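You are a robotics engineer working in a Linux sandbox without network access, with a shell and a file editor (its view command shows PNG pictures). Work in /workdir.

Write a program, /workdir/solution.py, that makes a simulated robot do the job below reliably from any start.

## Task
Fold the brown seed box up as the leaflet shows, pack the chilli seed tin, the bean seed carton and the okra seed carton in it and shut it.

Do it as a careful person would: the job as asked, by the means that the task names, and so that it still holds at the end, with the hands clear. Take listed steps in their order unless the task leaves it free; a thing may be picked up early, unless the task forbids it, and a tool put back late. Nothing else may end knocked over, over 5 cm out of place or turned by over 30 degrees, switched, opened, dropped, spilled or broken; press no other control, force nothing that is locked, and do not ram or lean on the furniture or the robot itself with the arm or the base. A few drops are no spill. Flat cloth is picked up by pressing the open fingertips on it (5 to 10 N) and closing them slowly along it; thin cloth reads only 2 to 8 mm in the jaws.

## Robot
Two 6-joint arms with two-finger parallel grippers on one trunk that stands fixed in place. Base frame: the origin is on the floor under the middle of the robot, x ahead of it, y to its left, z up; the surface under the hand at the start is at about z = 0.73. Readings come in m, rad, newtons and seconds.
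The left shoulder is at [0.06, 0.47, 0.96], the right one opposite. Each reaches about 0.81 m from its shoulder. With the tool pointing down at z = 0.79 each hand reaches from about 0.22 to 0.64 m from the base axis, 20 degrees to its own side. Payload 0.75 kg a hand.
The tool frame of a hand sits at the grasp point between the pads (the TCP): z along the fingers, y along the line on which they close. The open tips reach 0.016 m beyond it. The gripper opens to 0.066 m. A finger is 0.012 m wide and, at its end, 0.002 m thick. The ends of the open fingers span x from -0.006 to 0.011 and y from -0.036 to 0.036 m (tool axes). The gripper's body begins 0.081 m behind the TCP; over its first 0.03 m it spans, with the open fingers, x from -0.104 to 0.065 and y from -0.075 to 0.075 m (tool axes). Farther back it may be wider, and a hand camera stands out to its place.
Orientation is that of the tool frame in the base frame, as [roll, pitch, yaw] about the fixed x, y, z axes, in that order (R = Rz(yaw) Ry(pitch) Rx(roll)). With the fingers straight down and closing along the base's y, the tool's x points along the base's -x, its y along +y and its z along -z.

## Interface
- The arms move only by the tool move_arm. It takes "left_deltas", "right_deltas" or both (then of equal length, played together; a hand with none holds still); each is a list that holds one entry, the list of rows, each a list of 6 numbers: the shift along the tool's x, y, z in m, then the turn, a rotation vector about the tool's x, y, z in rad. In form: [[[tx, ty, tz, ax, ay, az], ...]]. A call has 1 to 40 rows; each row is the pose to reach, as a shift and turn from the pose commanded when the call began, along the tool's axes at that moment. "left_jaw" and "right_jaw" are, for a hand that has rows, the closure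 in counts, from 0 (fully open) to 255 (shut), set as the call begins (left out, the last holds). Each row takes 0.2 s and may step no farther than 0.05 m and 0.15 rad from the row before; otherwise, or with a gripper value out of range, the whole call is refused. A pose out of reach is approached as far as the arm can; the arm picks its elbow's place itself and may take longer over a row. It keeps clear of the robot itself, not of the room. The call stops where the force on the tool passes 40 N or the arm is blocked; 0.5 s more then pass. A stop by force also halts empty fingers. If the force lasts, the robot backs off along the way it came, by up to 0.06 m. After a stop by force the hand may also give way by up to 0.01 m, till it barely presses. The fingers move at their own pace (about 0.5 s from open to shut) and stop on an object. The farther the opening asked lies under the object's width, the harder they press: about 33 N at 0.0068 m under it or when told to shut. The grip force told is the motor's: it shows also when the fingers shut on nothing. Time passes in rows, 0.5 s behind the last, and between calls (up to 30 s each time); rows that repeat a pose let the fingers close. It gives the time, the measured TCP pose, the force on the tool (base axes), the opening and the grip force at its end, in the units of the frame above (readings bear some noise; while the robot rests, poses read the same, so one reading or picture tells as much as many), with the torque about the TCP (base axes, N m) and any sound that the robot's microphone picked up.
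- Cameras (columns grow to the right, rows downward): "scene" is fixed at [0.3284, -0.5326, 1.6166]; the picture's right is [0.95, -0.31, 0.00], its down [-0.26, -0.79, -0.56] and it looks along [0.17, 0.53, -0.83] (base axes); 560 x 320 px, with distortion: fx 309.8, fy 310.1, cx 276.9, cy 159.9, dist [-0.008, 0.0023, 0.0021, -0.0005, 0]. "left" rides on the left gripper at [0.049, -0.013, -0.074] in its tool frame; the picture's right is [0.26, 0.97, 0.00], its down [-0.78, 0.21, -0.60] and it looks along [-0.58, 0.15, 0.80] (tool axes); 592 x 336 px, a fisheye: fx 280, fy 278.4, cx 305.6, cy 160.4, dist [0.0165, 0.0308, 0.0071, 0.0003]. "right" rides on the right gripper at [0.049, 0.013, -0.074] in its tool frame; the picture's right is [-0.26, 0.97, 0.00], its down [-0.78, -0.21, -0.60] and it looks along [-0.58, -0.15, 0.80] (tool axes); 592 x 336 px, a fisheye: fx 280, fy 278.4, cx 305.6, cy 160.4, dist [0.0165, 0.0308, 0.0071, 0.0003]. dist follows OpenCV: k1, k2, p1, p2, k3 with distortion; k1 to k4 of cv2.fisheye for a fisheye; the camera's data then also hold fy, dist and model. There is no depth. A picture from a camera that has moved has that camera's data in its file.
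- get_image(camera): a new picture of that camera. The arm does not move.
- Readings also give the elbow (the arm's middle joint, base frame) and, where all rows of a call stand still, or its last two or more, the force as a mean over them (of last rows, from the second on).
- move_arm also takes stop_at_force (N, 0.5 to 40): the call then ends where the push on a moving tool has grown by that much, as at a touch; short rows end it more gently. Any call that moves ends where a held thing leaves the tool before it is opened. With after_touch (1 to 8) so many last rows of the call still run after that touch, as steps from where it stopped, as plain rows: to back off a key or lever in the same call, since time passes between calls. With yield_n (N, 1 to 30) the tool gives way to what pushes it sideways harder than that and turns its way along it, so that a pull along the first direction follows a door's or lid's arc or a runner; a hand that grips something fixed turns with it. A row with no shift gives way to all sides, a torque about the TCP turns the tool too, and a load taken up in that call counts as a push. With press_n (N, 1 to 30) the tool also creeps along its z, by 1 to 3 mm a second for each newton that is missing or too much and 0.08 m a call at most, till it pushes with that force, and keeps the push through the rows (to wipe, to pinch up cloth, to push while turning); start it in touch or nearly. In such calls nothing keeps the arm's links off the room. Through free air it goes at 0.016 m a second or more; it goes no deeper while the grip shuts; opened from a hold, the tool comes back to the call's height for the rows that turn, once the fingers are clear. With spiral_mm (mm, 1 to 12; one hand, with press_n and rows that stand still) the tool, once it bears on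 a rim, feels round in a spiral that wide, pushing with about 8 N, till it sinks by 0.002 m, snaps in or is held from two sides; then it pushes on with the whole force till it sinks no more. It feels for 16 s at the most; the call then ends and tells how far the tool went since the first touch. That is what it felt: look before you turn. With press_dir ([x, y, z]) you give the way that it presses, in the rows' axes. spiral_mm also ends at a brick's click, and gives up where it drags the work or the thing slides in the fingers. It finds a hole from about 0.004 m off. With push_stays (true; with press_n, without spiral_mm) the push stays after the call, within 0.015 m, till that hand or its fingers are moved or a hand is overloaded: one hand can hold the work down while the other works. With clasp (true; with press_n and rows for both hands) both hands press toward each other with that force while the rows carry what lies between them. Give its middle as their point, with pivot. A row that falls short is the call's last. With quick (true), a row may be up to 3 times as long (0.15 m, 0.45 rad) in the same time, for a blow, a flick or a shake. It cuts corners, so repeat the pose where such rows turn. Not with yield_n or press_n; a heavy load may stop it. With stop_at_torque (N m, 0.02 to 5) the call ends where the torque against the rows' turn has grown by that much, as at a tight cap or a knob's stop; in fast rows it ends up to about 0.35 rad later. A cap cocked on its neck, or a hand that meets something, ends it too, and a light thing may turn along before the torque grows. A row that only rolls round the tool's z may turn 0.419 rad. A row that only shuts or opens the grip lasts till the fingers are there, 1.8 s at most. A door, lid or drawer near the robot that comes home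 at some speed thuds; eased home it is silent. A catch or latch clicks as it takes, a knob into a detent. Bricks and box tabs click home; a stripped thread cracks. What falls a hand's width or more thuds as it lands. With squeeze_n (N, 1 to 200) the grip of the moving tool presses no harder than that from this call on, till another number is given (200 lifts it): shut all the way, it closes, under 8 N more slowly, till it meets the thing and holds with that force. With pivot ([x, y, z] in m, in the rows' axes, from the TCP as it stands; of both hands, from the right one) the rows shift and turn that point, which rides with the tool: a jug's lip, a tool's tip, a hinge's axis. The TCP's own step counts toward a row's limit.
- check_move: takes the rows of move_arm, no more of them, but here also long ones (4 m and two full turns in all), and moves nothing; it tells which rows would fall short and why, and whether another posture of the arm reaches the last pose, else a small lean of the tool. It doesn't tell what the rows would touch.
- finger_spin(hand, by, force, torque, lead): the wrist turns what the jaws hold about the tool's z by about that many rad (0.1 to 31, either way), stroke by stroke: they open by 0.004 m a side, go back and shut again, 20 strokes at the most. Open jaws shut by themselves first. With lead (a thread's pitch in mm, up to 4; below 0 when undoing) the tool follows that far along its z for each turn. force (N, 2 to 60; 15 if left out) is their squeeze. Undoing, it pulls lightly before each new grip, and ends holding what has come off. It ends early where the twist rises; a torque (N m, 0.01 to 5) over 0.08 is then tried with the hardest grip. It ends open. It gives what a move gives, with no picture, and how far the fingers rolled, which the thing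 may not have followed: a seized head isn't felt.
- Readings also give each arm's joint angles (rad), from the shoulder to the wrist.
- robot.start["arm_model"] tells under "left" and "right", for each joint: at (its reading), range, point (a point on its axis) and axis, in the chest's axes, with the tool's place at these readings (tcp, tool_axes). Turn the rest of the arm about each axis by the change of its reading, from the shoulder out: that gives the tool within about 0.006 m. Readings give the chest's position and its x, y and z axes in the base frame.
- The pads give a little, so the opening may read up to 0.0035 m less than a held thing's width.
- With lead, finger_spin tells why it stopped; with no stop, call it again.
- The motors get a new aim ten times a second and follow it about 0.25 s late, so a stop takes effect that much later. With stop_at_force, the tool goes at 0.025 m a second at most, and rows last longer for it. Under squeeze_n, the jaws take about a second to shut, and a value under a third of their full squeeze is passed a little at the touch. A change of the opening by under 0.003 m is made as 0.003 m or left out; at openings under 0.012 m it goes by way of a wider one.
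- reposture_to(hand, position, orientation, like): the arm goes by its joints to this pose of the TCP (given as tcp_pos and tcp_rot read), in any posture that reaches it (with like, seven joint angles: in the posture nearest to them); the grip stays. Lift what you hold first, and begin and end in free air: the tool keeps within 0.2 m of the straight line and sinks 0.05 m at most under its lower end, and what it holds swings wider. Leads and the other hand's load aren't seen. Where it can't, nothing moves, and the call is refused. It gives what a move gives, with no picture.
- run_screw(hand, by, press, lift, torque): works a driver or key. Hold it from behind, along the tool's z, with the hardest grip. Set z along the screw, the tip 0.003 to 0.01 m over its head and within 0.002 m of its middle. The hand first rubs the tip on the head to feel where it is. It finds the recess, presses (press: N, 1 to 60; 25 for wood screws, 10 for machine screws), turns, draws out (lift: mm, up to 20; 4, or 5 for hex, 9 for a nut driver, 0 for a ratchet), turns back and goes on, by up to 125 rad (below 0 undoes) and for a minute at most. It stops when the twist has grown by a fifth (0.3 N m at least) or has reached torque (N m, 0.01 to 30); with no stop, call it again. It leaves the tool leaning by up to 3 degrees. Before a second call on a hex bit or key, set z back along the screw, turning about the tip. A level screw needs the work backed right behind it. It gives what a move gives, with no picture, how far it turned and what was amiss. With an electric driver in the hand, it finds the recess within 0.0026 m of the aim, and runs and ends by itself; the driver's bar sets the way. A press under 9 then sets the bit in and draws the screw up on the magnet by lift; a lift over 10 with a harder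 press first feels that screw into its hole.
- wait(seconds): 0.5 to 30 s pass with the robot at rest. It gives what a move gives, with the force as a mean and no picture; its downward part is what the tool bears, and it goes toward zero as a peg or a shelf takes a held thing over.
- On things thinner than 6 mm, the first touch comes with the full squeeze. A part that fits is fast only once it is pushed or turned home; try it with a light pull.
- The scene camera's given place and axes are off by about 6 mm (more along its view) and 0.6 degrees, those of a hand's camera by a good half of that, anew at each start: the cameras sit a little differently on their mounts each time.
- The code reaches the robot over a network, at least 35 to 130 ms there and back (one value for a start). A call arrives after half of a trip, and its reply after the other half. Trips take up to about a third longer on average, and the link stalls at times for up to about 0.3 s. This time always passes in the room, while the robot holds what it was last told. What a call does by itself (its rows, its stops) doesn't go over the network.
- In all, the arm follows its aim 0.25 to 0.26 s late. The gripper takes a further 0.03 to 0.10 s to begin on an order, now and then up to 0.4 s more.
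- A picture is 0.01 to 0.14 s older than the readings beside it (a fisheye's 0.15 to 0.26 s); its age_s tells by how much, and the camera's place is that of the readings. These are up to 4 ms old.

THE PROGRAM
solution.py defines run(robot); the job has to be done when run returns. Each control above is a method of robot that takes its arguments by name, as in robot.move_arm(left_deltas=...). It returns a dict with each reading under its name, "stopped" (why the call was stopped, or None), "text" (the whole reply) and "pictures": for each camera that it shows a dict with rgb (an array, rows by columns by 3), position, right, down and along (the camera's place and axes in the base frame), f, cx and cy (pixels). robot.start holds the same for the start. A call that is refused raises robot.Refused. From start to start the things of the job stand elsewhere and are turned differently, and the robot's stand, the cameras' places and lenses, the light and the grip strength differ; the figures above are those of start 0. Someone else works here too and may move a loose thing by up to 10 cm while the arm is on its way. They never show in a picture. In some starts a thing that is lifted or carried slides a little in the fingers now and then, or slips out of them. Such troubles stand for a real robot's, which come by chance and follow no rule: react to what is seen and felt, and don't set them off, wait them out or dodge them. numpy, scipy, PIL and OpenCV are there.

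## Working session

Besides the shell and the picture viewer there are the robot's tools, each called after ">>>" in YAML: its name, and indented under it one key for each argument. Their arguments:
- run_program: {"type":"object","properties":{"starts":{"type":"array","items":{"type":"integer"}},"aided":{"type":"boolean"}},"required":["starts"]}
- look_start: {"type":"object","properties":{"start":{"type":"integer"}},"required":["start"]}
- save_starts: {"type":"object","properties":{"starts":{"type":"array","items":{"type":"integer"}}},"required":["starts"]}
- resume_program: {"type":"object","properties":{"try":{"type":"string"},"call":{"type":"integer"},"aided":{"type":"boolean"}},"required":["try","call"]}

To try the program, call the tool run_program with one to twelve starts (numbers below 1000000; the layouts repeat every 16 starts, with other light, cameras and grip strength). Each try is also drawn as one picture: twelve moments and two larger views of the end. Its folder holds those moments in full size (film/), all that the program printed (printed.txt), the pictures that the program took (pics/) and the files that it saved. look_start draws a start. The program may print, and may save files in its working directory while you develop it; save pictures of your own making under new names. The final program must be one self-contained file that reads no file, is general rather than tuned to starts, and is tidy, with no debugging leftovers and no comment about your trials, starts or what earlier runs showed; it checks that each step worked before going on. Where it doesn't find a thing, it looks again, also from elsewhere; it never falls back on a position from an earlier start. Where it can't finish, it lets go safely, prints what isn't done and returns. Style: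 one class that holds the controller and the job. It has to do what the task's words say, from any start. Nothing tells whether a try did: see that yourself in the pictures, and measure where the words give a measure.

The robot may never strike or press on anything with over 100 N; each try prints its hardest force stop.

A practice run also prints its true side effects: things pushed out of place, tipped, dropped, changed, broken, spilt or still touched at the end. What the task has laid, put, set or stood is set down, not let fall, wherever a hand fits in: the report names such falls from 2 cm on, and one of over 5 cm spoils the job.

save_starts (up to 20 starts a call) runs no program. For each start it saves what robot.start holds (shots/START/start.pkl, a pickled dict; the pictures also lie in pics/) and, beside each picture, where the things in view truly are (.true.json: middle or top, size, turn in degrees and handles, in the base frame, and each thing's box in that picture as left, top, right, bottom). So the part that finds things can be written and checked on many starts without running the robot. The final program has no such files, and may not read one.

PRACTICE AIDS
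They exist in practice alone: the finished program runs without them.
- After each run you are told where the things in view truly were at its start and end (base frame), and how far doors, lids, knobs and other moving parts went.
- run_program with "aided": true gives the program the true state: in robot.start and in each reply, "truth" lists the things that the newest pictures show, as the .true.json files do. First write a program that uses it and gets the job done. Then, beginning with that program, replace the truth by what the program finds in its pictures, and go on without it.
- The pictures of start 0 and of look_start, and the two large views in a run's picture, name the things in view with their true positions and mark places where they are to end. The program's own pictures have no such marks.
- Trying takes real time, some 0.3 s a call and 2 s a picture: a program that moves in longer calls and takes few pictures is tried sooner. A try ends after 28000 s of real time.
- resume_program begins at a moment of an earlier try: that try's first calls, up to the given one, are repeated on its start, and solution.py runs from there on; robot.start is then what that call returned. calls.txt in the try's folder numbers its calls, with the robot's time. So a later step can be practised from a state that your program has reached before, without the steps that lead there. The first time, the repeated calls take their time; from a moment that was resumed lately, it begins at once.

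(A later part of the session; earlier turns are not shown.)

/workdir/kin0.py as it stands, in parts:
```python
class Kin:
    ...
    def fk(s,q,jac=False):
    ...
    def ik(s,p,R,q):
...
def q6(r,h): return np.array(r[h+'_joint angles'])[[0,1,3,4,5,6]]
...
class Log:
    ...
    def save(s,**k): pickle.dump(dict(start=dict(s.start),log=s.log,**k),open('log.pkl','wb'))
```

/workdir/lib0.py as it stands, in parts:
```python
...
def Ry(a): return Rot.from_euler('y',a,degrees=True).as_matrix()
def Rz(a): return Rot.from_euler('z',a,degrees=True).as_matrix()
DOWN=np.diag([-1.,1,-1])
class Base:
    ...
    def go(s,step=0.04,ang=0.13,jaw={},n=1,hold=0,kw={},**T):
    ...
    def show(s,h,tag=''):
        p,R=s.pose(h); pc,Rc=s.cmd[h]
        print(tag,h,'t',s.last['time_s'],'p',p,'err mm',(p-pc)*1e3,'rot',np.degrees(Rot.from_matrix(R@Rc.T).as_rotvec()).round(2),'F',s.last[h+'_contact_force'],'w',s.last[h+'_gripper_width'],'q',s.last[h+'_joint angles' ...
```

```bash
cd /workdir; cat > mont.py <<'E'
import sys,glob,cv2,numpy as np
def mont(files,cols=2,sc=1.0,out='v/a.png',flip=False):
    ims=[]
    for f in files:
        im=cv2.imread(f) if isinstance(f,str) else f
        if flip and isinstance(f,str) and 'scene' not in f: im=im[::-1,::-1].copy()
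        im=cv2.resize(im,(int(592*sc),int(336*sc)),interpolation=cv2.INTER_CUBIC if sc>1 else cv2.INTER_AREA)
        if isinstance(f,str): cv2.putText(im,f.split('/')[-1][:-4],(5,16),0,0.55,(0,0,255),1)
        ims.append(im)
    while len(ims)%cols: ims.append(ims[0]*0)
    cv2.imwrite(out,np.vstack([np.hstack(ims[i:i+cols]) for i in range(0,len(ims),cols)]))
if __name__=='__main__':
    mont(sys.argv[3:],int(sys.argv[1]),float(sys.argv[2]),flip=True)
E
python3 mont.py 2 1.4 $(ls runs/004*/pics/0[1-9]*left.png)
cat > an1.py <<'E'
exec(open('lib0.py').read()+open('kin0.py').read())
L=pickle.load(open('runs/004_start14/log.pkl','rb'))
for h in ('left','right'):
    K=Kin(L['start']['arm_model'][h]); E=[];Tq=[];FK=[]
    for cmd,r in L['D']:
        q=q6(r,h); p,R,J,_=K.fk(q,True)
        pm=np.array(r[h+'_tcp_pos']);Rm=Rot.from_euler('xyz',r[h+'_tcp_rot']).as_matrix()
        FK.append(np.r_[p-pm,Rot.from_matrix(R@Rm.T).as_rotvec()])
        qc,ok=K.ik(*cmd[h],q); qm,_=K.ik(pm,Rm,q)
        E.append(qc-qm); Tq.append(J.T@np.r_[r[h+'_contact_force'],r[h+'_torque']])
    E=np.array(E);Tq=np.array(Tq)
    print('fk',np.mean(FK,0),np.std(FK,0))
    if h=='left':
      for e,t in list(zip(E,Tq))[:20]: print((e*1e3).round(1),t.round(2))
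    for j in range(6):
        c=np.polyfit(E[:,j],Tq[:,j],1); print(j,c,np.std(Tq[:,j]-np.polyval(c,E[:,j])),np.abs(E[::5,j]).mean())
E
python3 an1.py
```

```text
fk [ 0.0001  0.      0.      0.0001 -0.0001 -0.    ] [0.0003 0.0002 0.0004 0.0009 0.0011 0.0011]
[  1.4  17.   12.  -49.9  -5.5  44.3] [ 0.9  -2.5  -2.15 -0.09 -0.51  0.04]
[  2.1  17.   10.  -46.5  -2.8  43. ] [ 0.63 -2.16 -1.87 -0.08 -0.37  0.05]
[  4.2  15.8  -5.9 -28.1   4.3  21.1] [-0.8  -0.25  2.94  0.16  1.14 -0.04]
[  6.2  17.9  -0.8 -37.8  -0.   34.6] [-0.23 -1.66  0.4   0.05  0.64  0.04]
[  1.6   5.8  -6.5 -21.3   1.9  11.2] [-0.59  1.13  2.76  0.17  0.83 -0.03]
[ -1.3  14.8  -7.7 -16.2  -2.7  13. ] [ 0.72 -0.28  2.91 -0.18  1.55 -0.07]
[ -0.4  14.3  -6.4 -17.3  -4.9  12.8] [ 1.    0.62  3.81 -0.19  1.86 -0.06]
[  2.5  12.9  -5.4 -19.   -5.2  17. ] [ 0.4   0.19  3.17 -0.23  1.58 -0.05]
[  0.6 -11.1   8.4 -14.5  -8.   11.2] [ 0.44  0.08 -2.59  0.23 -1.4  -0.04]
[  7.4  -8.2   5.1 -24.3 -12.   26. ] [-0.76  0.72 -0.   -0.12 -0.16  0.02]
[  8.   -1.5  -9.6 -19.3   1.9  20.3] [-0.22  1.82  2.97 -0.11  1.07  0.  ]
[  7.8  -1.6  -8.5 -19.1   0.9  19.9] [-0.66  1.68  2.75 -0.25  0.96 -0.01]
[  1.1 -12.    5.8 -15.1  -5.7  11.8] [ 0.38  0.14 -3.21  0.16 -1.8   0.  ]
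[  0.5  -7.2  -7.8 -12.5  -0.7   7.4] [ 0.45  2.7   2.68 -0.01  0.65 -0.03]
[  1.7 -19.5   3.2 -12.6  -1.5   8.5] [ 0.07  1.1  -2.43  0.01 -1.92 -0.03]
[ -5.3   9.7  -0.8 -22.3  -6.7  10.8] [ 1.04 -1.62 -0.24  0.03  0.53 -0.11]
[ -5.5  10.   -0.8 -21.3  -5.6   7.8] [ 0.47 -1.62 -0.24  0.04  0.34 -0.04]
[ -5.6  11.7  -8.8 -22.6  -6.    6. ] [ 1.34 -0.84  1.9  -0.33  1.11 -0.01]
[ -5.3  -5.3   6.3 -14.4  -9.1  -0.2] [-0.11 -0.37 -2.21  0.43 -0.82 -0.04]
[ -2.1 -12.7  -6.8 -13.   -8.9   6.5] [ 0.7   2.04  1.9  -0.36  0.03  0.05]
0 [-93.436    0.2577] 0.5031273598759473 0.0034842024648493847
1 [-45.7276   0.2758] 1.050360929639458 0.01596839443343325
2 [-379.6046   -0.4454] 1.3022178978596497 0.00717778396228714
3 [ 0.6158 -0.018 ] 0.1901451346714177 0.017739708441051057
4 [ 3.2418 -0.0374] 1.5319166602157042 0.003909916630180512
5 [-0.2464 -0.0039] 0.05111915553479992 0.01327615805078999
fk [ 0.0001 -0.0001  0.0001 -0.0001 -0.0001 -0.0001] [0.0002 0.0002 0.0003 0.0009 0.0008 0.0011]
0 [-89.4681  -0.1264] 0.3886609838257485 0.003095382253784406
1 [-56.6129   0.385 ] 1.2899958101304596 0.01596183467437998
2 [-312.0069    1.3046] 1.6815304022174014 0.0077335693168808185
3 [ 4.6689 -0.0126] 0.18064389676018214 0.003735448324440839
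4 [18.765   0.3846] 1.4676502631423145 0.005365482863541854
5 [1.944 0.004] 0.04961371048105628 0.00417490030987299
```

View /workdir/v/a.png

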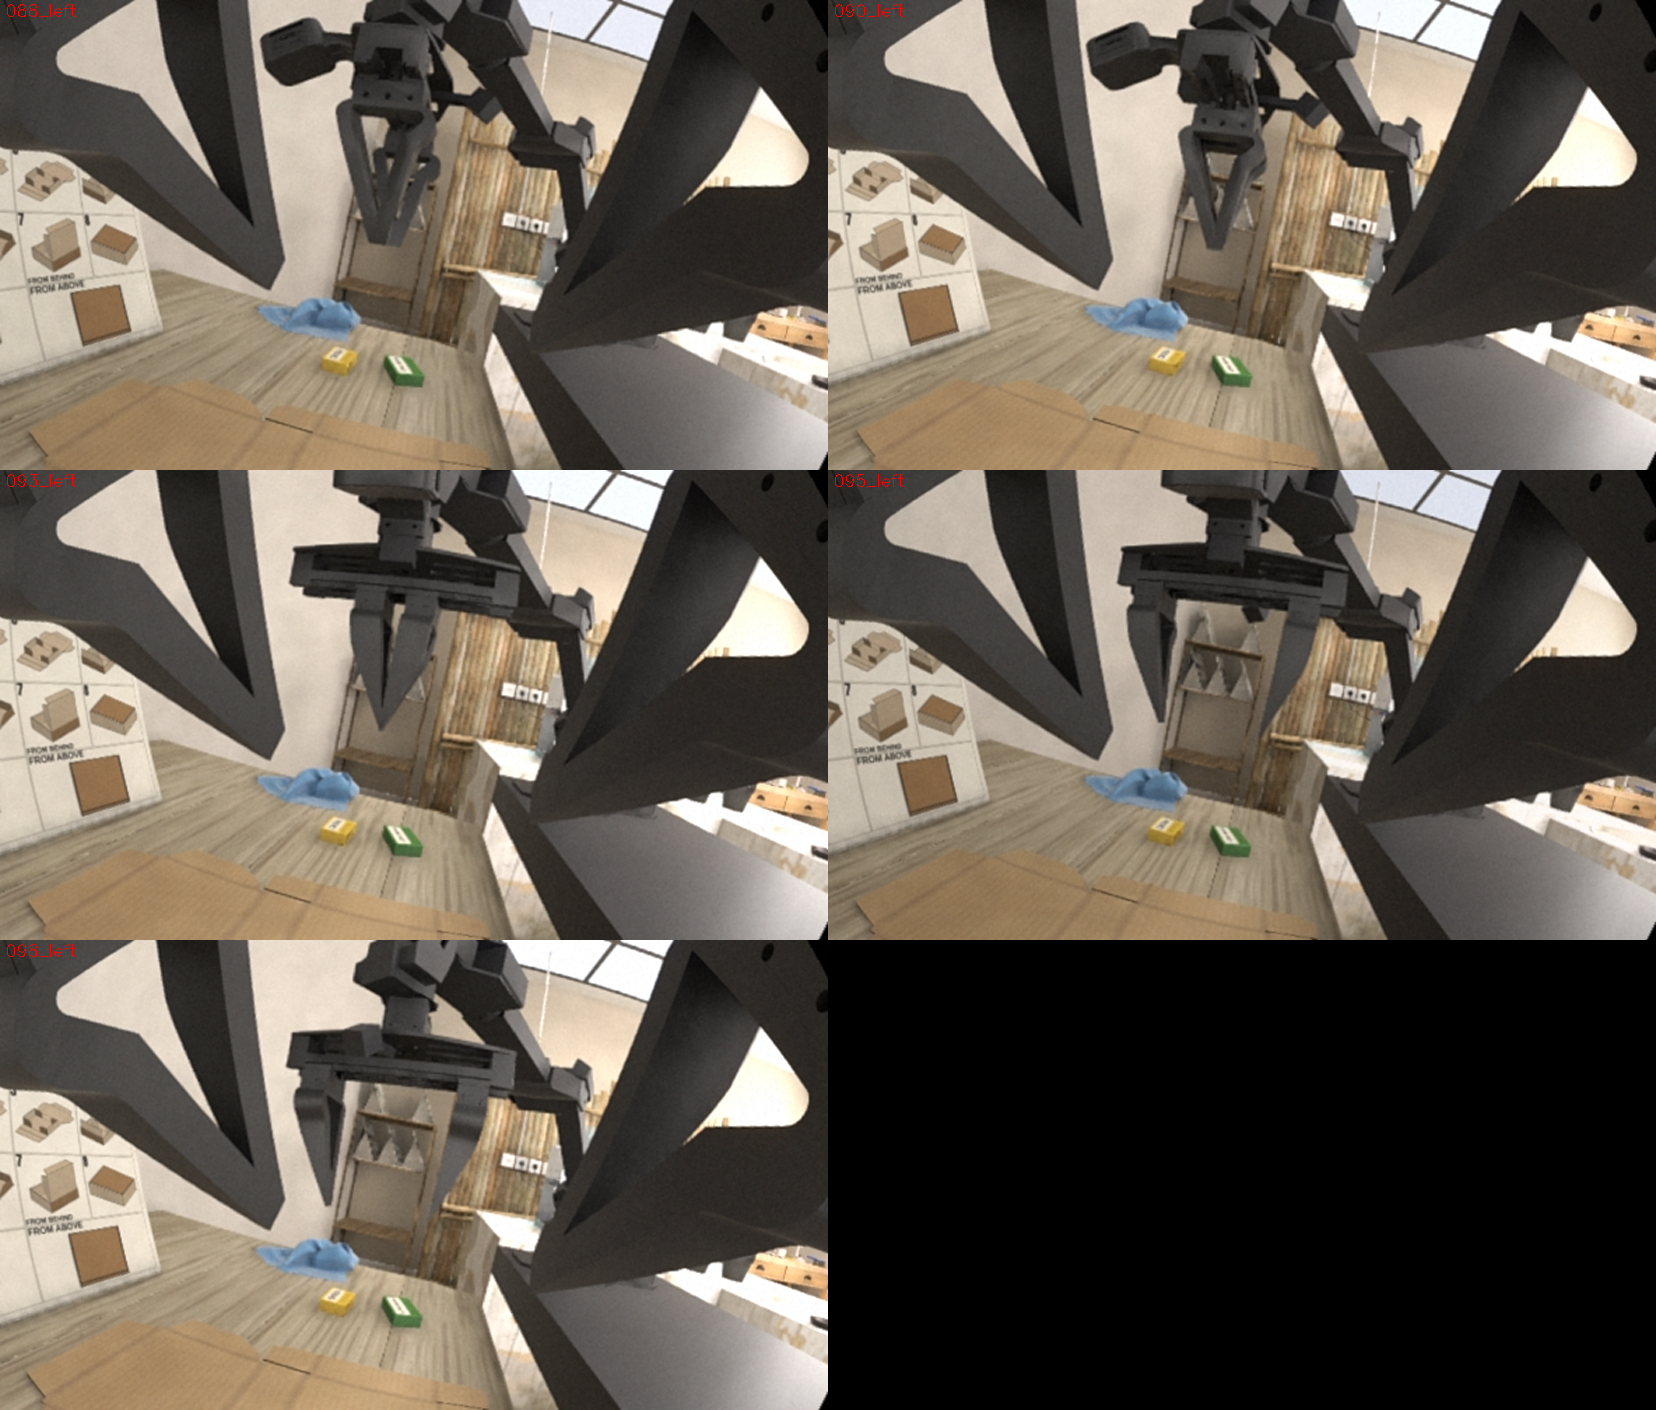

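```bash
cd /workdir; cat > an1.py <<'E'
exec(open('lib0.py').read()+open('kin0.py').read())
from scipy.optimize import least_squares
L=pickle.load(open('runs/004_start14/log.pkl','rb'))
for h in ('left','right'):
    K=Kin(L['start']['arm_model'][h]); S=L['start']
    p0=np.array(S[h+'_tcp_pos']);R0=Rot.from_euler('xyz',S[h+'_tcp_rot']).as_matrix()
    print('tilt',Rot.from_matrix(R0@DOWN.T).as_rotvec(), K.ax[1])
    q0=K.at.copy(); t=Rot.from_matrix(R0@DOWN.T).as_rotvec()@K.ax[1]
    q0[1]-=t*.5;q0[2]-=t*.5
    pc0=K.fk(q0)[0]
    Q=DOWN@R0.T
    E=[];Tq=[];QC=[];QM=[];G=[]
    for cmd,r in L['D']:
        q=q6(r,h); p,R,J,P=K.fk(q,True)
        pm=np.array(r[h+'_tcp_pos']);Rm=Rot.from_euler('xyz',r[h+'_tcp_rot']).as_matrix()
        qc,ok=K.ik(pc0+Q@(cmd[h][0]-p0),Q@cmd[h][1],q); qm,_=K.ik(pm,Rm,q)
        E.append(qc-qm); Tq.append(np.r_[J[:3,:3].T@np.array(r[h+'_contact_force']),J[3:,3:].T@np.array(r[h+'_torque'])]);QC.append(qc);QM.append(qm)
    E=np.array(E);Tq=np.array(Tq);QC=np.array(QC);QM=np.array(QM)
    dq=np.diff(QC,axis=0,prepend=[q0])
    if h=='left':
      for e,t,d in list(zip(E,Tq,dq))[:35]: print((d*1e3).round(0),(e*1e3).round(1),t.round(2))
    for j in range(6):
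        c=np.polyfit(E[:,j],Tq[:,j],1); s=np.sign(dq[::5,j]); c2=np.polyfit(s,E[1::5,j]*1e3,1);print(j,c,np.std(Tq[:,j]-np.polyval(c,E[:,j])).round(2),'fric,sag',c2,np.std(E[1::5,j]*1e3-np.polyval(c2,s)))
E
python3 an1.py
```

```text
tilt [ 0.0116  0.005  -0.0016] [0.8832 0.4689 0.    ]
[ -271.  -129.  1155.  -932. -1447.   650.] [  2.3  10.5   8.4 -46.6  -7.9  45.9] [ 1.05 -2.67 -2.32  0.05  0.24  0.04]
[-0.  0. -0.  0.  0. -0.] [  3.1  10.5   6.4 -43.3  -5.2  44.5] [ 0.79 -2.34 -2.05  0.06  0.25  0.05]
[  2.   8. -30.  53.  14. -54.] [  5.    9.3  -9.5 -24.3   2.   22.2] [-0.96 -0.08  3.11 -0.05 -0.25 -0.04]
[  7.  13.   6. -51.  -8.  59.] [  7.1  11.3  -4.6 -34.3  -2.3  35.9] [-0.05 -1.84  0.22  0.04  0.29  0.04]
[ -0. -11. -10.  54.  13. -57.] [  2.4  -0.7 -10.1 -17.6  -0.4  12.3] [-0.73  1.32  2.96 -0.05 -0.25 -0.03]
[ -221.     8.  -118.  1234.   228. -2661.] [ -0.8   8.6 -10.2  -3.9  -3.7   6.2] [ 0.73 -0.04  3.14 -0.08 -0.25 -0.07]
[-0. -0.  0. -0. -0.  0.] [ 0.2  8.2 -8.8 -5.1 -5.9  6.1] [ 1.03  0.85  4.03 -0.08 -0.25 -0.06]
[ 3.  8. -8. -1. -1.  3.] [ 3.1  6.8 -7.9 -6.8 -6.2 10.3] [ 0.41  0.39  3.37 -0.04 -0.2  -0.05]
[ -1. -23.  25.   2.  -1.  -3.] [  1.1 -17.2   6.   -2.1  -9.    4.3] [ 0.43  0.14 -2.53 -0.06 -0.07 -0.04]
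[12.  3. -3. -6. -3. 16.] [  7.9 -14.3   2.6 -12.2 -13.1  19.3] [-0.79  0.58 -0.14  0.04  0.16  0.02]
[ 146.    5.  -28. -277.  118.  895.] [  8.4  -8.1 -12.8 -11.8   0.2  17.2] [-0.21  2.07  3.21  0.03 -0.24  0.  ]
[-0.  0.  0. -0. -0.  0.] [  8.2  -8.2 -11.7 -11.6  -0.7  16.8] [-0.66  1.93  3.01  0.02 -0.25 -0.01]
[ -9. -11.  18.   4.  -7. -12.] [  1.5 -18.6   2.7  -7.3  -7.4   8.5] [ 0.38 -0.03 -3.39 -0.03  0.17  0.  ]
[ -9.   4. -20.   1.  17.  -9.] [  0.9 -13.8 -10.9  -4.8  -2.4   4.1] [ 0.45  2.98  2.96 -0.06 -0.28 -0.03]
[ -4. -12.  10.   1.   3.  -4.] [  2.  -26.1   0.3  -4.7  -3.3   5.2] [ 0.07  1.35 -2.18 -0.06 -0.26 -0.03]
[ -448.    80.   113.  1131.   -64. -1405.] [-3.5  5.5 -2.  -7.  -2.6  2.8] [ 1.11 -1.5  -0.13 -0.11 -0.28 -0.11]
[ 0.  0. -0. -0. -0.  0.] [-3.7  5.8 -2.  -6.  -1.5 -0.2] [ 0.59 -1.55 -0.18 -0.07 -0.28 -0.04]
[-16.  12.  -8.  -2.   8. -13.] [ -3.7   7.6 -10.   -7.2  -1.8  -1.9] [ 1.49 -0.73  2.01 -0.   -0.26 -0.01]
[ -3. -16.  25.  10.  -1. -15.] [-3.5 -9.3  5.2  1.1 -4.9 -8.3] [-0.03 -0.34 -2.18 -0.09 -0.24 -0.04]
[ -3.  -7. -13. -29.   9.  32.] [ -0.4 -16.8  -7.8   2.5  -4.9  -1.6] [ 0.89  2.14  1.99  0.05 -0.26  0.05]
[  468.  -235.  -126. -1138.   250.   994.] [  6.  -26.6  -7.   -6.2  -4.7   5.3] [-0.22  3.12  1.99  0.05 -0.27  0.02]
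[-0. -0.  0.  0. -0. -0.] [  5.  -25.8  -6.6  -3.7  -4.8   2.6] [-0.16  3.06  2.04  0.04 -0.27  0.01]
[ -8.  11.  -6.   2.  -5. -10.] [ -2.  -15.7  -6.4  -2.3 -10.5  -2.8] [0.17 1.71 1.8  0.02 0.19 0.05]
[ -7.  14. -22.   1.   9.  -7.] [ -2.5  -0.8 -10.1  -0.6  -0.6  -4.6] [-0.21  1.63  3.44 -0.03 -0.24 -0.02]
[ -8.  -2.  25.   3. -22. -11.] [ -0.9  -3.9   4.5  -0.7 -10.9   0.5] [ 0.4  -1.36 -3.02 -0.07  0.26 -0.03]
[ 134.   36.  218.   11. -267.  502.] [ 2.5 11.8  4.6  2.6 -7.2  1.6] [-0.3  -2.57 -2.34  0.09  0.29  0.08]
[ 0.  0.  0. -0. -0.  0.] [ 2.5 11.3  4.9  2.7 -9.   1.5] [-0.64 -2.04 -1.99  0.08  0.25  0.05]
[-11. -19.  15.   3.   5. -14.] [-3.2 -7.4  4.3  6.7 -3.4 -6.3] [ 0.36 -0.43 -2.57 -0.05 -0.06 -0.03]
[-10.  12. -10.   4.  -1. -14.] [-3.4  5.4 -7.1  7.1 -4.7 -6.9] [ 0.23 -0.42  0.72 -0.1   0.18 -0.07]
[-18.  -4.  -3.   5.   8. -21.] [-1.8  0.9 -9.7  2.6  0.1 -1.3] [ 0.01  1.33  2.47 -0.03 -0.25 -0.03]
[ -235.   187.  -227.   491.  -163. -1228.] [ -2.5   9.1 -10.5   7.1  -7.4  -7.1] [ 0.5  -0.44  2.69 -0.02  0.28 -0.01]
[ 0.  0. -0. -0.  0.  0.] [-2.3  8.6 -9.1  7.9 -8.2 -7.9] [ 1.34 -0.3   2.86 -0.04  0.26 -0.04]
[ 10.  -6. -16. -32.  14.  42.] [ 2.8  3.3 -9.  -0.1  2.1  2.9] [ 0.15  0.65  3.83  0.06 -0.22  0.07]
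[-10.  15. -17.   5.   6. -13.] [-2.5  7.  -8.6  7.2  0.4 -8.4] [ 1.03  0.03  3.44 -0.03 -0.25 -0.03]
[ -4. -12.  -4. -14.  15.  12.] [ -1.7  -4.2 -11.7   0.4   1.1   2.2] [ 0.84  2.08  3.71  0.03 -0.26  0.01]
0 [-94.5113   0.3262] 0.55 fric,sag [2.7977 2.206 ] 2.005400049720455
1 [-46.2419   0.0509] 1.18 fric,sag [13.1001 -6.8724] 10.27823664995829
2 [-405.1387   -1.3737] 1.26 fric,sag [ 6.3354 -3.4314] 2.4490218723292783
3 [-1.1665 -0.0143] 0.07 fric,sag [ 5.8862 -6.9176] 10.547456101388708
4 [-39.529   -0.2263] 0.17 fric,sag [ 1.7699 -4.0956] 3.402457386721084
5 [ 0.4612 -0.0098] 0.05 fric,sag [6.8745 6.7786] 11.430292001111773
tilt [-0.0086  0.007  -0.0016] [-0.6256  0.7802  0.    ]
0 [-99.3524  -0.1351] 0.42 fric,sag [ 2.4708 -0.209 ] 1.639124678632553
1 [-57.5729   0.1113] 1.51 fric,sag [ 16.2824 -13.5802] 3.0413431071782955
2 [-329.5051   -1.1403] 1.69 fric,sag [ 6.7901 -5.1183] 3.803986685100357
3 [-5.1485  0.0233] 0.07 fric,sag [0.9815 1.4508] 3.3779888419480684
4 [-40.8424  -0.0203] 0.21 fric,sag [ 4.6893 -0.1756] 3.776678563192307
5 [1.8179 0.0104] 0.05 fric,sag [ 2.5866 -1.3092] 4.5091437609515195
```

```bash
cd /workdir; cat > e3.py <<'E'
def run(robot):
    robot=Log(robot); b=Base(robot); D=[]
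    rng=np.random.default_rng(1)
    for h,sg in (('left',1),('right',-1)):
        p=np.array([0.34,sg*0.24,1.0]);R=Rz(-sg*20)@DOWN
        b.last=robot.reposture_to(hand=h,position=list(p),orientation=list(Rot.from_matrix(R).as_euler('xyz')))
        b.cmd[h]=(p,R); b.show(h)
    def rec(): D.append((dict(b.cmd),b.last))
    rec()
    for i in range(60):
        T={}
        for h,sg in (('left',1),('right',-1)):
            T[h]=(np.array([0.38,sg*0.22,0.84])+rng.uniform(-1,1,3)*[0.08,0.09,0.04],Rz(-sg*rng.uniform(20,80))@Ry(-rng.uniform(0,30))@Rz(rng.uniform(-30,30))@DOWN)
        b.go(hold=1,**T); rec()
    for h,sg in (('left',1),('right',-1)):
        b.go(hold=1,**{h:(np.array([0.38,sg*0.2,0.86]),Rz(-sg*40)@DOWN)}); rec()
    K={h:Kin(robot.start['arm_model'][h]) for h in b.cmd}
    q={h:K[h].ik(*b.cmd[h],q6(b.last,h))[0] for h in K}
    for s in [1]*12+[-1]*16+[1]*16:
        q={h:q[h]+s*0.004 for h in q}
        b.go(**{h:K[h].fk(q[h]) for h in q}); rec()
    robot.save(D=D)
E
cat lib0.py kin0.py e3.py > solution.py
```

```text
(no output)
```

>>> run_program:
  starts: [12,6]

```text
start 12: the program ran to its end; ended at 170 s after 108 calls; force stops 0; side effects: none; picture: runs/005_start12/film.png
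truly, at the start (base frame, m): brown seed box middle [0.419, 0.026, 0.731], turned -164.0 degrees; chilli seed tin middle [0.462, 0.335, 0.74], turned -90.0 degrees; brown seed box inside top [0.419, 0.024, 0.733], turned -164.0 degrees; bean seed carton middle [0.406, -0.325, 0.74], turned -103.0 degrees; okra seed carton middle [0.496, -0.334, 0.74], turned -91.0 degrees; brown seed box right lid wing middle [0.37, -0.185, 0.731], turned to 0.0 degrees (shut 90.0, open 0.0); brown seed box front wall middle [0.393, 0.118, 0.731], turned to -0.0 degrees (shut 90.0, open 0.0); brown seed box right front ear middle [0.281, 0.088, 0.731], turned to -0.0 degrees (shut 90.0, open 0.0); brown seed box wall top middle [0.385, 0.145, 0.731], turned to -0.0 degrees (shut 90.0, open 0.0); brown seed box inner wall middle [0.378, 0.17, 0.731], turned to 0.0 degrees (shut 90.0, open 0.0); brown seed box right back ear middle [0.334, -0.097, 0.731], turned to 0.0 degrees (shut 90.0, open 0.0); brown seed box lid middle [0.47, -0.153, 0.731], turned to -0.0 degrees (shut 90.0, open 0.0); brown seed box lid flap middle [0.493, -0.236, 0.731], turned to -0.0 degrees (shut 90.0, open 0.0); brown seed box right side middle [0.308, -0.006, 0.731], turned to 0.0 degrees (shut 90.0, open 0.0); brown seed box back wall middle [0.445, -0.066, 0.731], turned to -0.0 degrees (shut 90.0, open 0.0); brown seed box left front ear middle [0.503, 0.151, 0.731], turned to -0.0 degrees (shut 90.0, open 0.0)
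truly, at the end (base frame, m): brown seed box middle [0.419, 0.026, 0.731], turned -164.0 degrees; chilli seed tin middle [0.462, 0.335, 0.74], turned -90.0 degrees; brown seed box inside top [0.419, 0.024, 0.733], turned -164.0 degrees; bean seed carton middle [0.406, -0.325, 0.74], turned -103.0 degrees; okra seed carton middle [0.496, -0.334, 0.74], turned -91.0 degrees; brown seed box right lid wing middle [0.37, -0.185, 0.731], turned to 0.0 degrees (shut 90.0, open 0.0); brown seed box inner wall middle [0.378, 0.17, 0.731], turned to 0.0 degrees (shut 90.0, open 0.0); brown seed box wall top middle [0.385, 0.145, 0.731], turned to -0.0 degrees (shut 90.0, open 0.0); brown seed box right back ear middle [0.334, -0.097, 0.731], turned to 0.0 degrees (shut 90.0, open 0.0); brown seed box front wall middle [0.393, 0.118, 0.731], turned to -0.0 degrees (shut 90.0, open 0.0); brown seed box right front ear middle [0.281, 0.088, 0.731], turned to -0.0 degrees (shut 90.0, open 0.0); brown seed box lid middle [0.47, -0.153, 0.731], turned to -0.0 degrees (shut 90.0, open 0.0); brown seed box lid flap middle [0.493, -0.236, 0.731], turned to -0.0 degrees (shut 90.0, open 0.0); brown seed box back wall middle [0.445, -0.066, 0.731], turned to -0.0 degrees (shut 90.0, open 0.0); brown seed box left front ear middle [0.503, 0.151, 0.731], turned to -0.0 degrees (shut 90.0, open 0.0); brown seed box right side middle [0.308, -0.006, 0.731], turned to 0.0 degrees (shut 90.0, open 0.0)
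truly, parts that move: brown seed box right lid wing turns from 90 (shut) to 0 (open) degrees: 0 at the start, 0 to 0 on the way, 0 at the end; brown seed box front wall turns from 90 (shut) to 0 (open) degrees: -0 at the start, -0 to -0 on the way, -0 at the end; brown seed box right front ear turns from 90 (shut) to 0 (open) degrees: -0 at the start, -0 to -0 on the way, -0 at the end; brown seed box wall top turns from 90 (shut) to 0 (open) degrees: -0 at the start, -0 to -0 on the way, -0 at the end; brown seed box inner wall turns from 90 (shut) to 0 (open) degrees: 0 at the start, 0 to 0 on the way, 0 at the end; brown seed box right back ear turns from 90 (shut) to 0 (open) degrees: 0 at the start, 0 to 0 on the way, 0 at the end; brown seed box lid turns from 90 (shut) to 0 (open) degrees: -0 at the start, -0 to -0 on the way, -0 at the end; brown seed box lid flap turns from 90 (shut) to 0 (open) degrees: -0 at the start, -0 to -0 on the way, -0 at the end
 left t 1.3 p [0.3408 0.2385 0.9882] err mm [  0.8  -1.5 -11.8] rot [1.27 1.55 0.07] F [9.8, -9.0, 2.6] w 0.0661 q [0.689, 0.065, 0.0, 1.733, 0.0, 1.379, 0.34]
 right t 2.4 p [ 0.3401 -0.2383  0.9885] err mm [  0.1   1.7 -11.5] rot [-1.41  1.62 -0.19] F [9.4, 9.3, 3.1] w 0.0661 q [0.691, 0.065, 0.0, 1.733, -0.002, 1.382, 0.346]

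start 6: the program ran to its end; ended at 165 s after 108 calls; force stops 0; side effects: none; picture: runs/005_start6/film.png
truly, at the start (base frame, m): brown seed box middle [0.451, 0.059, 0.731], turned -164.0 degrees; chilli seed tin middle [0.521, 0.326, 0.74], turned -115.0 degrees; brown seed box inside top [0.452, 0.057, 0.733], turned -164.0 degrees; bean seed carton middle [0.461, -0.313, 0.74], turned -104.0 degrees; okra seed carton middle [0.557, -0.276, 0.74], turned -87.0 degrees; brown seed box right front ear middle [0.313, 0.12, 0.731], turned to -0.0 degrees (shut 90.0, open 0.0); brown seed box right side middle [0.341, 0.026, 0.731], turned to 0.0 degrees (shut 90.0, open 0.0); brown seed box right lid wing middle [0.404, -0.152, 0.731], turned to 0.0 degrees (shut 90.0, open 0.0); brown seed box front wall middle [0.425, 0.151, 0.731], turned to -0.0 degrees (shut 90.0, open 0.0); brown seed box right back ear middle [0.368, -0.065, 0.731], turned to 0.0 degrees (shut 90.0, open 0.0); brown seed box wall top middle [0.417, 0.177, 0.731], turned to -0.0 degrees (shut 90.0, open 0.0); brown seed box inner wall middle [0.409, 0.203, 0.731], turned to 0.0 degrees (shut 90.0, open 0.0); brown seed box lid middle [0.504, -0.12, 0.731], turned to -0.0 degrees (shut 90.0, open 0.0); brown seed box back wall middle [0.478, -0.033, 0.731], turned to -0.0 degrees (shut 90.0, open 0.0); brown seed box left front ear middle [0.535, 0.185, 0.731], turned to -0.0 degrees (shut 90.0, open 0.0); brown seed box lid flap middle [0.528, -0.202, 0.731], turned to -0.0 degrees (shut 90.0, open 0.0)
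truly, at the end (base frame, m): brown seed box middle [0.451, 0.059, 0.731], turned -164.0 degrees; chilli seed tin middle [0.521, 0.326, 0.74], turned -115.0 degrees; brown seed box inside top [0.452, 0.057, 0.733], turned -164.0 degrees; bean seed carton middle [0.461, -0.313, 0.74], turned -104.0 degrees; okra seed carton middle [0.557, -0.276, 0.74], turned -87.0 degrees; brown seed box right lid wing middle [0.404, -0.152, 0.731], turned to 0.0 degrees (shut 90.0, open 0.0); brown seed box inner wall middle [0.409, 0.203, 0.731], turned to 0.0 degrees (shut 90.0, open 0.0); brown seed box wall top middle [0.417, 0.177, 0.731], turned to -0.0 degrees (shut 90.0, open 0.0); brown seed box right front ear middle [0.313, 0.12, 0.731], turned to -0.0 degrees (shut 90.0, open 0.0); brown seed box front wall middle [0.425, 0.151, 0.731], turned to -0.0 degrees (shut 90.0, open 0.0); brown seed box right back ear middle [0.368, -0.065, 0.731], turned to 0.0 degrees (shut 90.0, open 0.0); brown seed box lid middle [0.504, -0.12, 0.731], turned to -0.0 degrees (shut 90.0, open 0.0); brown seed box right side middle [0.341, 0.026, 0.731], turned to 0.0 degrees (shut 90.0, open 0.0); brown seed box lid flap middle [0.528, -0.202, 0.731], turned to -0.0 degrees (shut 90.0, open 0.0); brown seed box left front ear middle [0.535, 0.185, 0.731], turned to -0.0 degrees (shut 90.0, open 0.0); brown seed box back wall middle [0.478, -0.033, 0.731], turned to -0.0 degrees (shut 90.0, open 0.0)
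truly, parts that move: brown seed box right front ear turns from 90 (shut) to 0 (open) degrees: -0 at the start, -0 to -0 on the way, -0 at the end; brown seed box right side turns from 90 (shut) to 0 (open) degrees: 0 at the start, 0 to 0 on the way, 0 at the end; brown seed box right lid wing turns from 90 (shut) to 0 (open) degrees: 0 at the start, 0 to 0 on the way, 0 at the end; brown seed box front wall turns from 90 (shut) to 0 (open) degrees: -0 at the start, -0 to -0 on the way, -0 at the end; brown seed box right back ear turns from 90 (shut) to 0 (open) degrees: 0 at the start, 0 to 0 on the way, 0 at the end; brown seed box wall top turns from 90 (shut) to 0 (open) degrees: -0 at the start, -0 to -0 on the way, -0 at the end; brown seed box inner wall turns from 90 (shut) to 0 (open) degrees: 0 at the start, 0 to 0 on the way, 0 at the end; brown seed box lid turns from 90 (shut) to 0 (open) degrees: -0 at the start, -0 to -0 on the way, -0 at the end
 left t 1.4 p [0.3402 0.2378 0.9887] err mm [  0.2  -2.2 -11.3] rot [1.51 1.71 0.18] F [10.0, -10.3, 3.4] w 0.0659 q [0.691, 0.066, 0.0, 1.73, 0.0, 1.384, 0.346]
 right t 2.6 p [ 0.3398 -0.238   0.989 ] err mm [ -0.2   2.  -11. ] rot [-1.44  1.67 -0.07] F [8.9, 7.9, 2.7] w 0.0659 q [0.693, 0.065, 0.0, 1.733, 0.0, 1.384, 0.346]
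```

```bash
cd /workdir; cat > an1.py <<'E'
exec(open('lib0.py').read()+open('kin0.py').read())
for f in ('005_start12','005_start6'):
  L=pickle.load(open(f'runs/{f}/log.pkl','rb'))
  for h in ('left','right'):
    K=Kin(L['start']['arm_model'][h]); S=L['start']
    E=[];Tq=[];QC=[];QM=[];G=[]
    for cmd,r in L['D']:
        q=q6(r,h); p,R,J,P=K.fk(q,True)
        pm=np.array(r[h+'_tcp_pos']);Rm=Rot.from_euler('xyz',r[h+'_tcp_rot']).as_matrix()
        qc,ok=K.ik(*cmd[h],q); qm,_=K.ik(pm,Rm,q)
        E.append(qc-qm); Tq.append(np.r_[J[:3,:3].T@np.array(r[h+'_contact_force']),J[3:,3:].T@np.array(r[h+'_torque'])]);QC.append(qc);QM.append(qm)
        A=J[3:].T
        M=[(1,(P[1]+P[2])/2,0.8),(2,(P[2]+P[4])/2,0.74),(5,(P[4]+p)/2,0.75)]
        G.append([sum(m*np.cross(c-P[j],[0,0,-9.81])@A[j] for k,c,m in M if k>=j) for j in range(6)])
    E=np.array(E)*1e3;Tq=np.array(Tq);QC=np.array(QC);QM=np.array(QM);G=np.array(G)
    dq=np.diff(QC,axis=0,prepend=QC[:1])
    for j in range(6):
        m=np.abs(dq[:,j])>0.08; s=np.sign(dq[m,j]); g=G[m,j]
        X=np.c_[s,s*0+1] if j in (0,5) else np.c_[s,g,s*np.abs(g)]
        c=np.linalg.lstsq(X,E[m,j],rcond=None)[0]
        print(f,h,j,'s,g,s|g|',c.round(2),'res',np.std(E[m,j]-X@c).round(2),np.median(np.abs(E[m,j]-X@c)).round(2),'g',g.mean().round(2))
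    if h=='right' and f[-1]=='6':
        for k in range(62,len(E)): print((dq[k,0]*1e3).round(),((QM[k]-QM[62])*1e3).round(0),E[k].round(1),Tq[k].round(2))
E
python3 an1.py
```

```text
005_start12 left 0 s,g,s|g| [ 2.53 -0.67] res 1.72 1.38 g 0.0
005_start12 left 1 s,g,s|g| [ 6.05 -3.68  2.22] res 1.83 1.45 g 5.27
005_start12 left 2 s,g,s|g| [ 5.29 -2.37  0.98] res 2.95 2.01 g 2.56
005_start12 left 3 s,g,s|g| [ 2.95 -9.42 22.06] res 5.77 3.58 g -0.04
005_start12 left 4 s,g,s|g| [2.72 0.3  7.92] res 4.29 2.37 g 0.12
005_start12 left 5 s,g,s|g| [ 4.58 -0.88] res 6.4 4.17 g -0.0
005_start12 right 0 s,g,s|g| [ 4.09 -2.62] res 5.25 2.93 g 0.0
005_start12 right 1 s,g,s|g| [27.79 -8.56 -2.56] res 24.64 24.02 g 5.23
005_start12 right 2 s,g,s|g| [ 89.79  14.19 -31.68] res 46.36 47.14 g 2.57
005_start12 right 3 s,g,s|g| [  61.09 -419.57 -480.56] res 180.47 44.36 g -0.04
005_start12 right 4 s,g,s|g| [ -40.46 -154.93  284.41] res 42.37 37.59 g 0.11
005_start12 right 5 s,g,s|g| [41.16 39.04] res 172.79 39.83 g 0.0
005_start6 left 0 s,g,s|g| [3.4  0.17] res 2.58 1.73 g 0.0
005_start6 left 1 s,g,s|g| [ 9.81 -3.69  1.5 ] res 2.67 1.72 g 5.27
005_start6 left 2 s,g,s|g| [ 6.48 -2.11  0.73] res 3.32 2.32 g 2.56
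005_start6 left 3 s,g,s|g| [  2.81 -37.84 -35.38] res 7.94 3.02 g -0.04
005_start6 left 4 s,g,s|g| [ 3.55 -2.07 -0.13] res 4.27 2.78 g 0.12
005_start6 left 5 s,g,s|g| [3.65 0.49] res 8.68 4.56 g -0.0
005_start6 right 0 s,g,s|g| [ 3.71 -3.05] res 5.58 3.56 g 0.0
005_start6 right 1 s,g,s|g| [32.58 -8.96 -3.44] res 26.86 26.18 g 5.25
005_start6 right 2 s,g,s|g| [101.75  15.84 -36.56] res 50.49 51.15 g 2.57
005_start6 right 3 s,g,s|g| [  58.86 -405.59 -446.46] res 186.55 46.19 g -0.04
005_start6 right 4 s,g,s|g| [ -46.57 -173.57  324.74] res 46.49 42.39 g 0.11
005_start6 right 5 s,g,s|g| [38.97 42.5 ] res 179.63 39.29 g -0.0
-49.0 [0. 0. 0. 0. 0. 0.] [-12.7 -73.2 104.3  19.7 -79.6  32.6] [ 0.08  1.3   4.47 -0.05 -0.37 -0.01]
4.0 [-0.  1.  1.  8.  6.  3.] [ -8.5 -70.6 107.5  15.7 -81.6  33.6] [-0.36  0.08  2.16 -0.05 -0.39 -0.02]
4.0 [ 3.  4.  1.  8. 10.  6.] [ -7.8 -68.7 111.3  19.7 -81.3  34.4] [-0.65 -1.53 -1.65 -0.   -0.05 -0.02]
4.0 [ 5.  7.  2. 13. 15.  6.] [ -5.7 -68.5 113.9  18.2 -82.3  38.9] [-0.05 -1.06 -0.11 -0.1  -0.35 -0.05]
4.0 [11. 11.  4. 13. 20. 23.] [ -8.  -68.1 116.   23.2 -83.9  25.2] [-0.37 -1.38 -1.07  0.04 -0.29  0.01]
4.0 [13. 12. 13. 17. 21. 23.] [ -5.5 -64.7 111.5  22.6 -80.7  29.7] [-0.59 -1.49 -1.29 -0.09 -0.37 -0.03]
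4.0 [15. 13. 23. 23. 24. 22.] [ -3.5 -62.4 105.5  20.8 -79.1  34.4] [ 0.07 -1.68 -1.49 -0.11 -0.09 -0.07]
4.0 [20. 17. 26. 27. 28. 24.] [ -5.  -62.6 106.8  21.1 -79.1  36.4] [-0.33 -1.28 -1.09 -0.11 -0.36 -0.06]
4.0 [23. 22. 32. 33. 28. 32.] [ -4.  -63.6 104.8  19.2 -76.1  33.1] [ 0.14 -0.93 -0.96 -0.14 -0.25 -0.05]
4.0 [30. 24. 38. 34. 31. 37.] [ -6.2 -60.7 102.8  22.2 -74.9  31.3] [-0.2  -1.22 -0.73 -0.06 -0.36 -0.01]
4.0 [34. 28. 42. 35. 37. 42.] [ -6.8 -61.  102.7  25.  -76.5  30.3] [-0.   -1.26 -1.24  0.09 -0.24  0.05]
4.0 [36. 30. 47. 39. 41. 43.] [ -4.5 -59.4 101.7  25.  -77.   33.2] [-0.07 -1.56 -1.36 -0.08 -0.16 -0.04]
4.0 [38. 33. 50. 46. 49. 49.] [ -2.6 -58.2 102.1  21.5 -80.3  31.3] [-0.46 -1.55 -1.44 -0.08 -0.33 -0.07]
-4.0 [39. 34. 50. 43. 50. 51.] [ -7.5 -63.3  98.   20.5 -85.3  25.2] [-0.23 -1.07 -0.36  0.06  0.23  0.01]
-4.0 [38. 33. 45. 38. 49. 46.] [-11.2 -66.4  98.8  21.4 -88.1  26.3] [ 0.4   0.88  3.87  0.06 -0.36  0.04]
-4.0 [33. 34. 44. 37. 46. 41.] [ -9.7 -71.1  96.1  18.6 -89.8  27.4] [0.57 0.1  1.43 0.05 0.29 0.05]
-4.0 [32. 35. 41. 30. 42. 43.] [-12.3 -75.8  95.6  21.5 -89.6  21.8] [0.15 0.63 2.48 0.1  0.35 0.04]
-4.0 [25. 34. 35. 31. 40. 34.] [ -9.7 -79.5  97.8  17.  -91.2  26.5] [ 0.37  0.64  1.96 -0.02  0.25  0.03]
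-4.0 [23. 35. 33. 29. 32. 31.] [-12.1 -83.7  95.6  14.7 -87.9  25.4] [0.05 1.24 2.33 0.08 0.38 0.05]
-4.0 [20. 34. 23. 25. 31. 23.] [-13.  -87.3 101.6  14.5 -90.3  29.8] [0.19 1.61 2.34 0.09 0.12 0.03]
-4.0 [16. 34. 17. 20. 28. 22.] [-12.6 -90.9 103.3  15.3 -91.5  26.2] [0.25 1.68 2.26 0.05 0.19 0.07]
-4.0 [13. 34. 11. 17. 26. 18.] [-14.2 -95.4 105.   14.5 -93.5  27.1] [0.64 1.67 2.13 0.08 0.32 0.03]
-4.0 [11. 33. 12. 10. 15. 15.] [-15.8 -98.4 100.6  17.7 -86.1  25.2] [0.08 1.63 0.65 0.06 0.37 0.01]
-4.0 [ 4. 33.  9. 10. 13.  8.] [ -12.8 -101.9   99.8   13.3  -88.7   28.3] [ 0.04  2.4   1.8   0.    0.26 -0.  ]
-4.0 [ 2. 33.  3.  2.  9.  1.] [ -14.5 -106.2  101.5   18.1  -88.9   31.7] [ 0.63  2.03  0.06 -0.06  0.34  0.02]
-4.0 [-2. 28.  1.  1. -3. -3.] [ -14.2 -105.5   99.7   14.9  -80.7   31.4] [ 0.82  1.28 -1.03  0.06  0.39  0.04]
-4.0 [-5. 25. -9. -3. -4. -3.] [ -15.8 -106.1  105.3   14.9  -83.5   28. ] [ 0.16  0.89 -1.67  0.08  0.37  0.06]
-4.0 [-11.  24. -14.  -2.  -7. -10.] [ -13.5 -109.2  106.8    9.7  -84.8   30.8] [ 0.49  2.89  2.12 -0.04 -0.19  0.01]
-4.0 [-11.  22. -18.  -9.  -7. -13.] [ -17.6 -111.5  106.6   12.5  -88.9   29.6] [ 0.77  2.68  1.32  0.09 -0.02  0.05]
4.0 [-12.  20. -18. -10.  -8.  -5.] [ -12.7 -105.   110.1   18.2  -83.1   25.6] [-0.24  0.01 -3.45  0.07  0.37  0.03]
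4.0 [-11.  20. -15.  -7.  -7.  -5.] [  -9.8 -100.9  111.6   18.9  -80.8   30.1] [-0.24 -0.5  -4.05 -0.1   0.28 -0.03]
4.0 [-9. 20. -7.  2. -8. -6.] [ -7.7 -97.1 107.6  14.1 -75.9  34.3] [-0.49 -0.17 -3.38 -0.06 -0.12 -0.03]
4.0 [-1. 19. -3. -0. -6.  3.] [-11.7 -92.4 107.5  20.  -73.6  29.4] [ 0.13  0.07 -2.01  0.07 -0.35  0.  ]
4.0 [-0. 19.  5.  7. -1.  2.] [ -8.6 -88.3 103.2  16.5 -74.7  35.1] [ 0.18  0.91 -0.55 -0.07 -0.38 -0.04]
4.0 [ 2. 19.  5. 10.  6.  4.] [ -7.2 -84.3 106.9  18.1 -77.4  36.6] [-0.44  0.01 -1.51 -0.03 -0.38 -0.04]
4.0 [ 7. 19. 13. 12.  6. 15.] [ -8.1 -80.4 103.4  20.1 -74.   29.6] [-0.34 -0.73 -2.15 -0.12 -0.17 -0.1 ]
4.0 [12. 20. 20. 14.  8. 19.] [ -8.9 -76.7 100.7  21.5 -71.9  30. ] [-0.06 -0.47 -1.33 -0.08 -0.34 -0.03]
4.0 [15. 19. 21. 17. 18. 21.] [ -8.1 -72.4 103.8  23.  -77.3  31.9] [ 0.03 -0.58 -0.74 -0.03 -0.38 -0.02]
4.0 [16. 20. 26. 26. 18. 24.] [ -4.6 -68.9 102.5  18.2 -73.7  32.4] [-0.25 -1.09 -1.24 -0.09 -0.39 -0.06]
4.0 [22. 19. 32. 26. 21. 31.] [ -6.4 -63.8 100.3  21.3 -72.5  30. ] [ 0.06 -1.16 -1.16  0.07 -0.37  0.01]
4.0 [24. 19. 40. 30. 25. 31.] [ -4.6 -59.9  96.2  21.6 -72.2  33.4] [-0.69 -1.48 -1.39 -0.05 -0.21 -0.03]
4.0 [26. 22. 44. 34. 29. 32.] [ -2.5 -59.5  96.8  21.9 -72.2  37.1] [-0.5  -1.69 -1.35 -0.07 -0.19 -0.04]
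4.0 [30. 24. 50. 39. 30. 39.] [ -3.1 -56.8  93.8  20.9 -69.8  33.8] [-0.25 -0.82 -0.06 -0.01 -0.37 -0.05]
4.0 [35. 29. 50. 41. 42. 43.] [ -4.2 -58.5  97.8  22.6 -78.   33.6] [-0.21 -1.63 -1.29 -0.1  -0.25 -0.01]
4.0 [42. 33. 56. 41. 44. 52.] [ -6.9 -58.1  96.4  26.8 -75.9  28.9] [-0.44 -1.64 -1.51  0.03 -0.14  0.01]
```

```bash
cd /workdir; cat > an2.py <<'E'
exec(open('lib0.py').read()+open('kin0.py').read())
L=pickle.load(open(f'runs/005_start6/log.pkl','rb'))
keys=set(L['D'][1][1]); n=0
for i,(cmd,r) in enumerate(L['D'][:62]):
    e={h:(np.array(r[h+'_tcp_pos'])-cmd[h][0])*1e3 for h in cmd}
    x=[l for l in r['text'].split('\n') if not l.startswith(('left_','right_','chest','time'))and 'allow' not in l]
    if x or (np.abs(e['right']).max()>17 and n<3) : n+=1;print(i,e,set(r)-keys,x,cmd['left'][0],cmd['right'][0],cmd['left'][1][:,2],cmd['right'][1][:,2])
print(L['log'][0][2]['text'][-400:])
E
python3 an2.py
```

```text
14 {'left': array([-3.352 ,  4.9515, -4.852 ]), 'right': array([ -3.3418,  -5.2521, -18.022 ])} set() [] [0.3301 0.2006 0.8186] [ 0.4    -0.1851  0.8417] [ 0.0678 -0.1912 -0.9792] [ 0.1608  0.1281 -0.9786]
26 {'left': array([ -2.2413,   2.8427, -12.0927]), 'right': array([ -5.066 ,  -1.2543, -18.0977])} set() [] [0.3443 0.2291 0.8446] [ 0.4547 -0.2275  0.867 ] [ 0.1419 -0.1687 -0.9754] [ 0.1841  0.0795 -0.9797]
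27 {'left': array([-4.8513,  1.7967, -5.8433]), 'right': array([14.3522,  6.0083, -4.6119])} {'right hand out of reach, approached as far as the arm can'} ["right hand out of reach, approached as far as the arm can: row 5 (row 5: the arm can't take that pose from this posture; short by 0.019 m and 0.07 rad)"] [0.3993 0.175  0.8319] [ 0.3104 -0.3006  0.8169] [ 0.076  -0.3245 -0.9428] [ 0.4339  0.2333 -0.8702]
.3206, -0.1494, 1.0407]
right_tcp_rot: [-3.135, -0.007, -3.14]
right_contact_force: [-3.5, -3.5, -2.9]
right_torque: [0.24, -0.28, -0.01]
right_gripper_width: 0.0659
right_gripper_force: 0.0
right_joint angles: [0.888, 0.19, 0.0, 1.389, 0.002, 1.573, 0.887]
right_elbow: [0.133, -0.3809, 1.2431]
chest position: [-0.0001, -0.0001, 0.96]
chest axes: [[1.0, 0.0, 0.0], [0.0, 1.0, 0.0], [0.0, 0.0, 1.0]]
```

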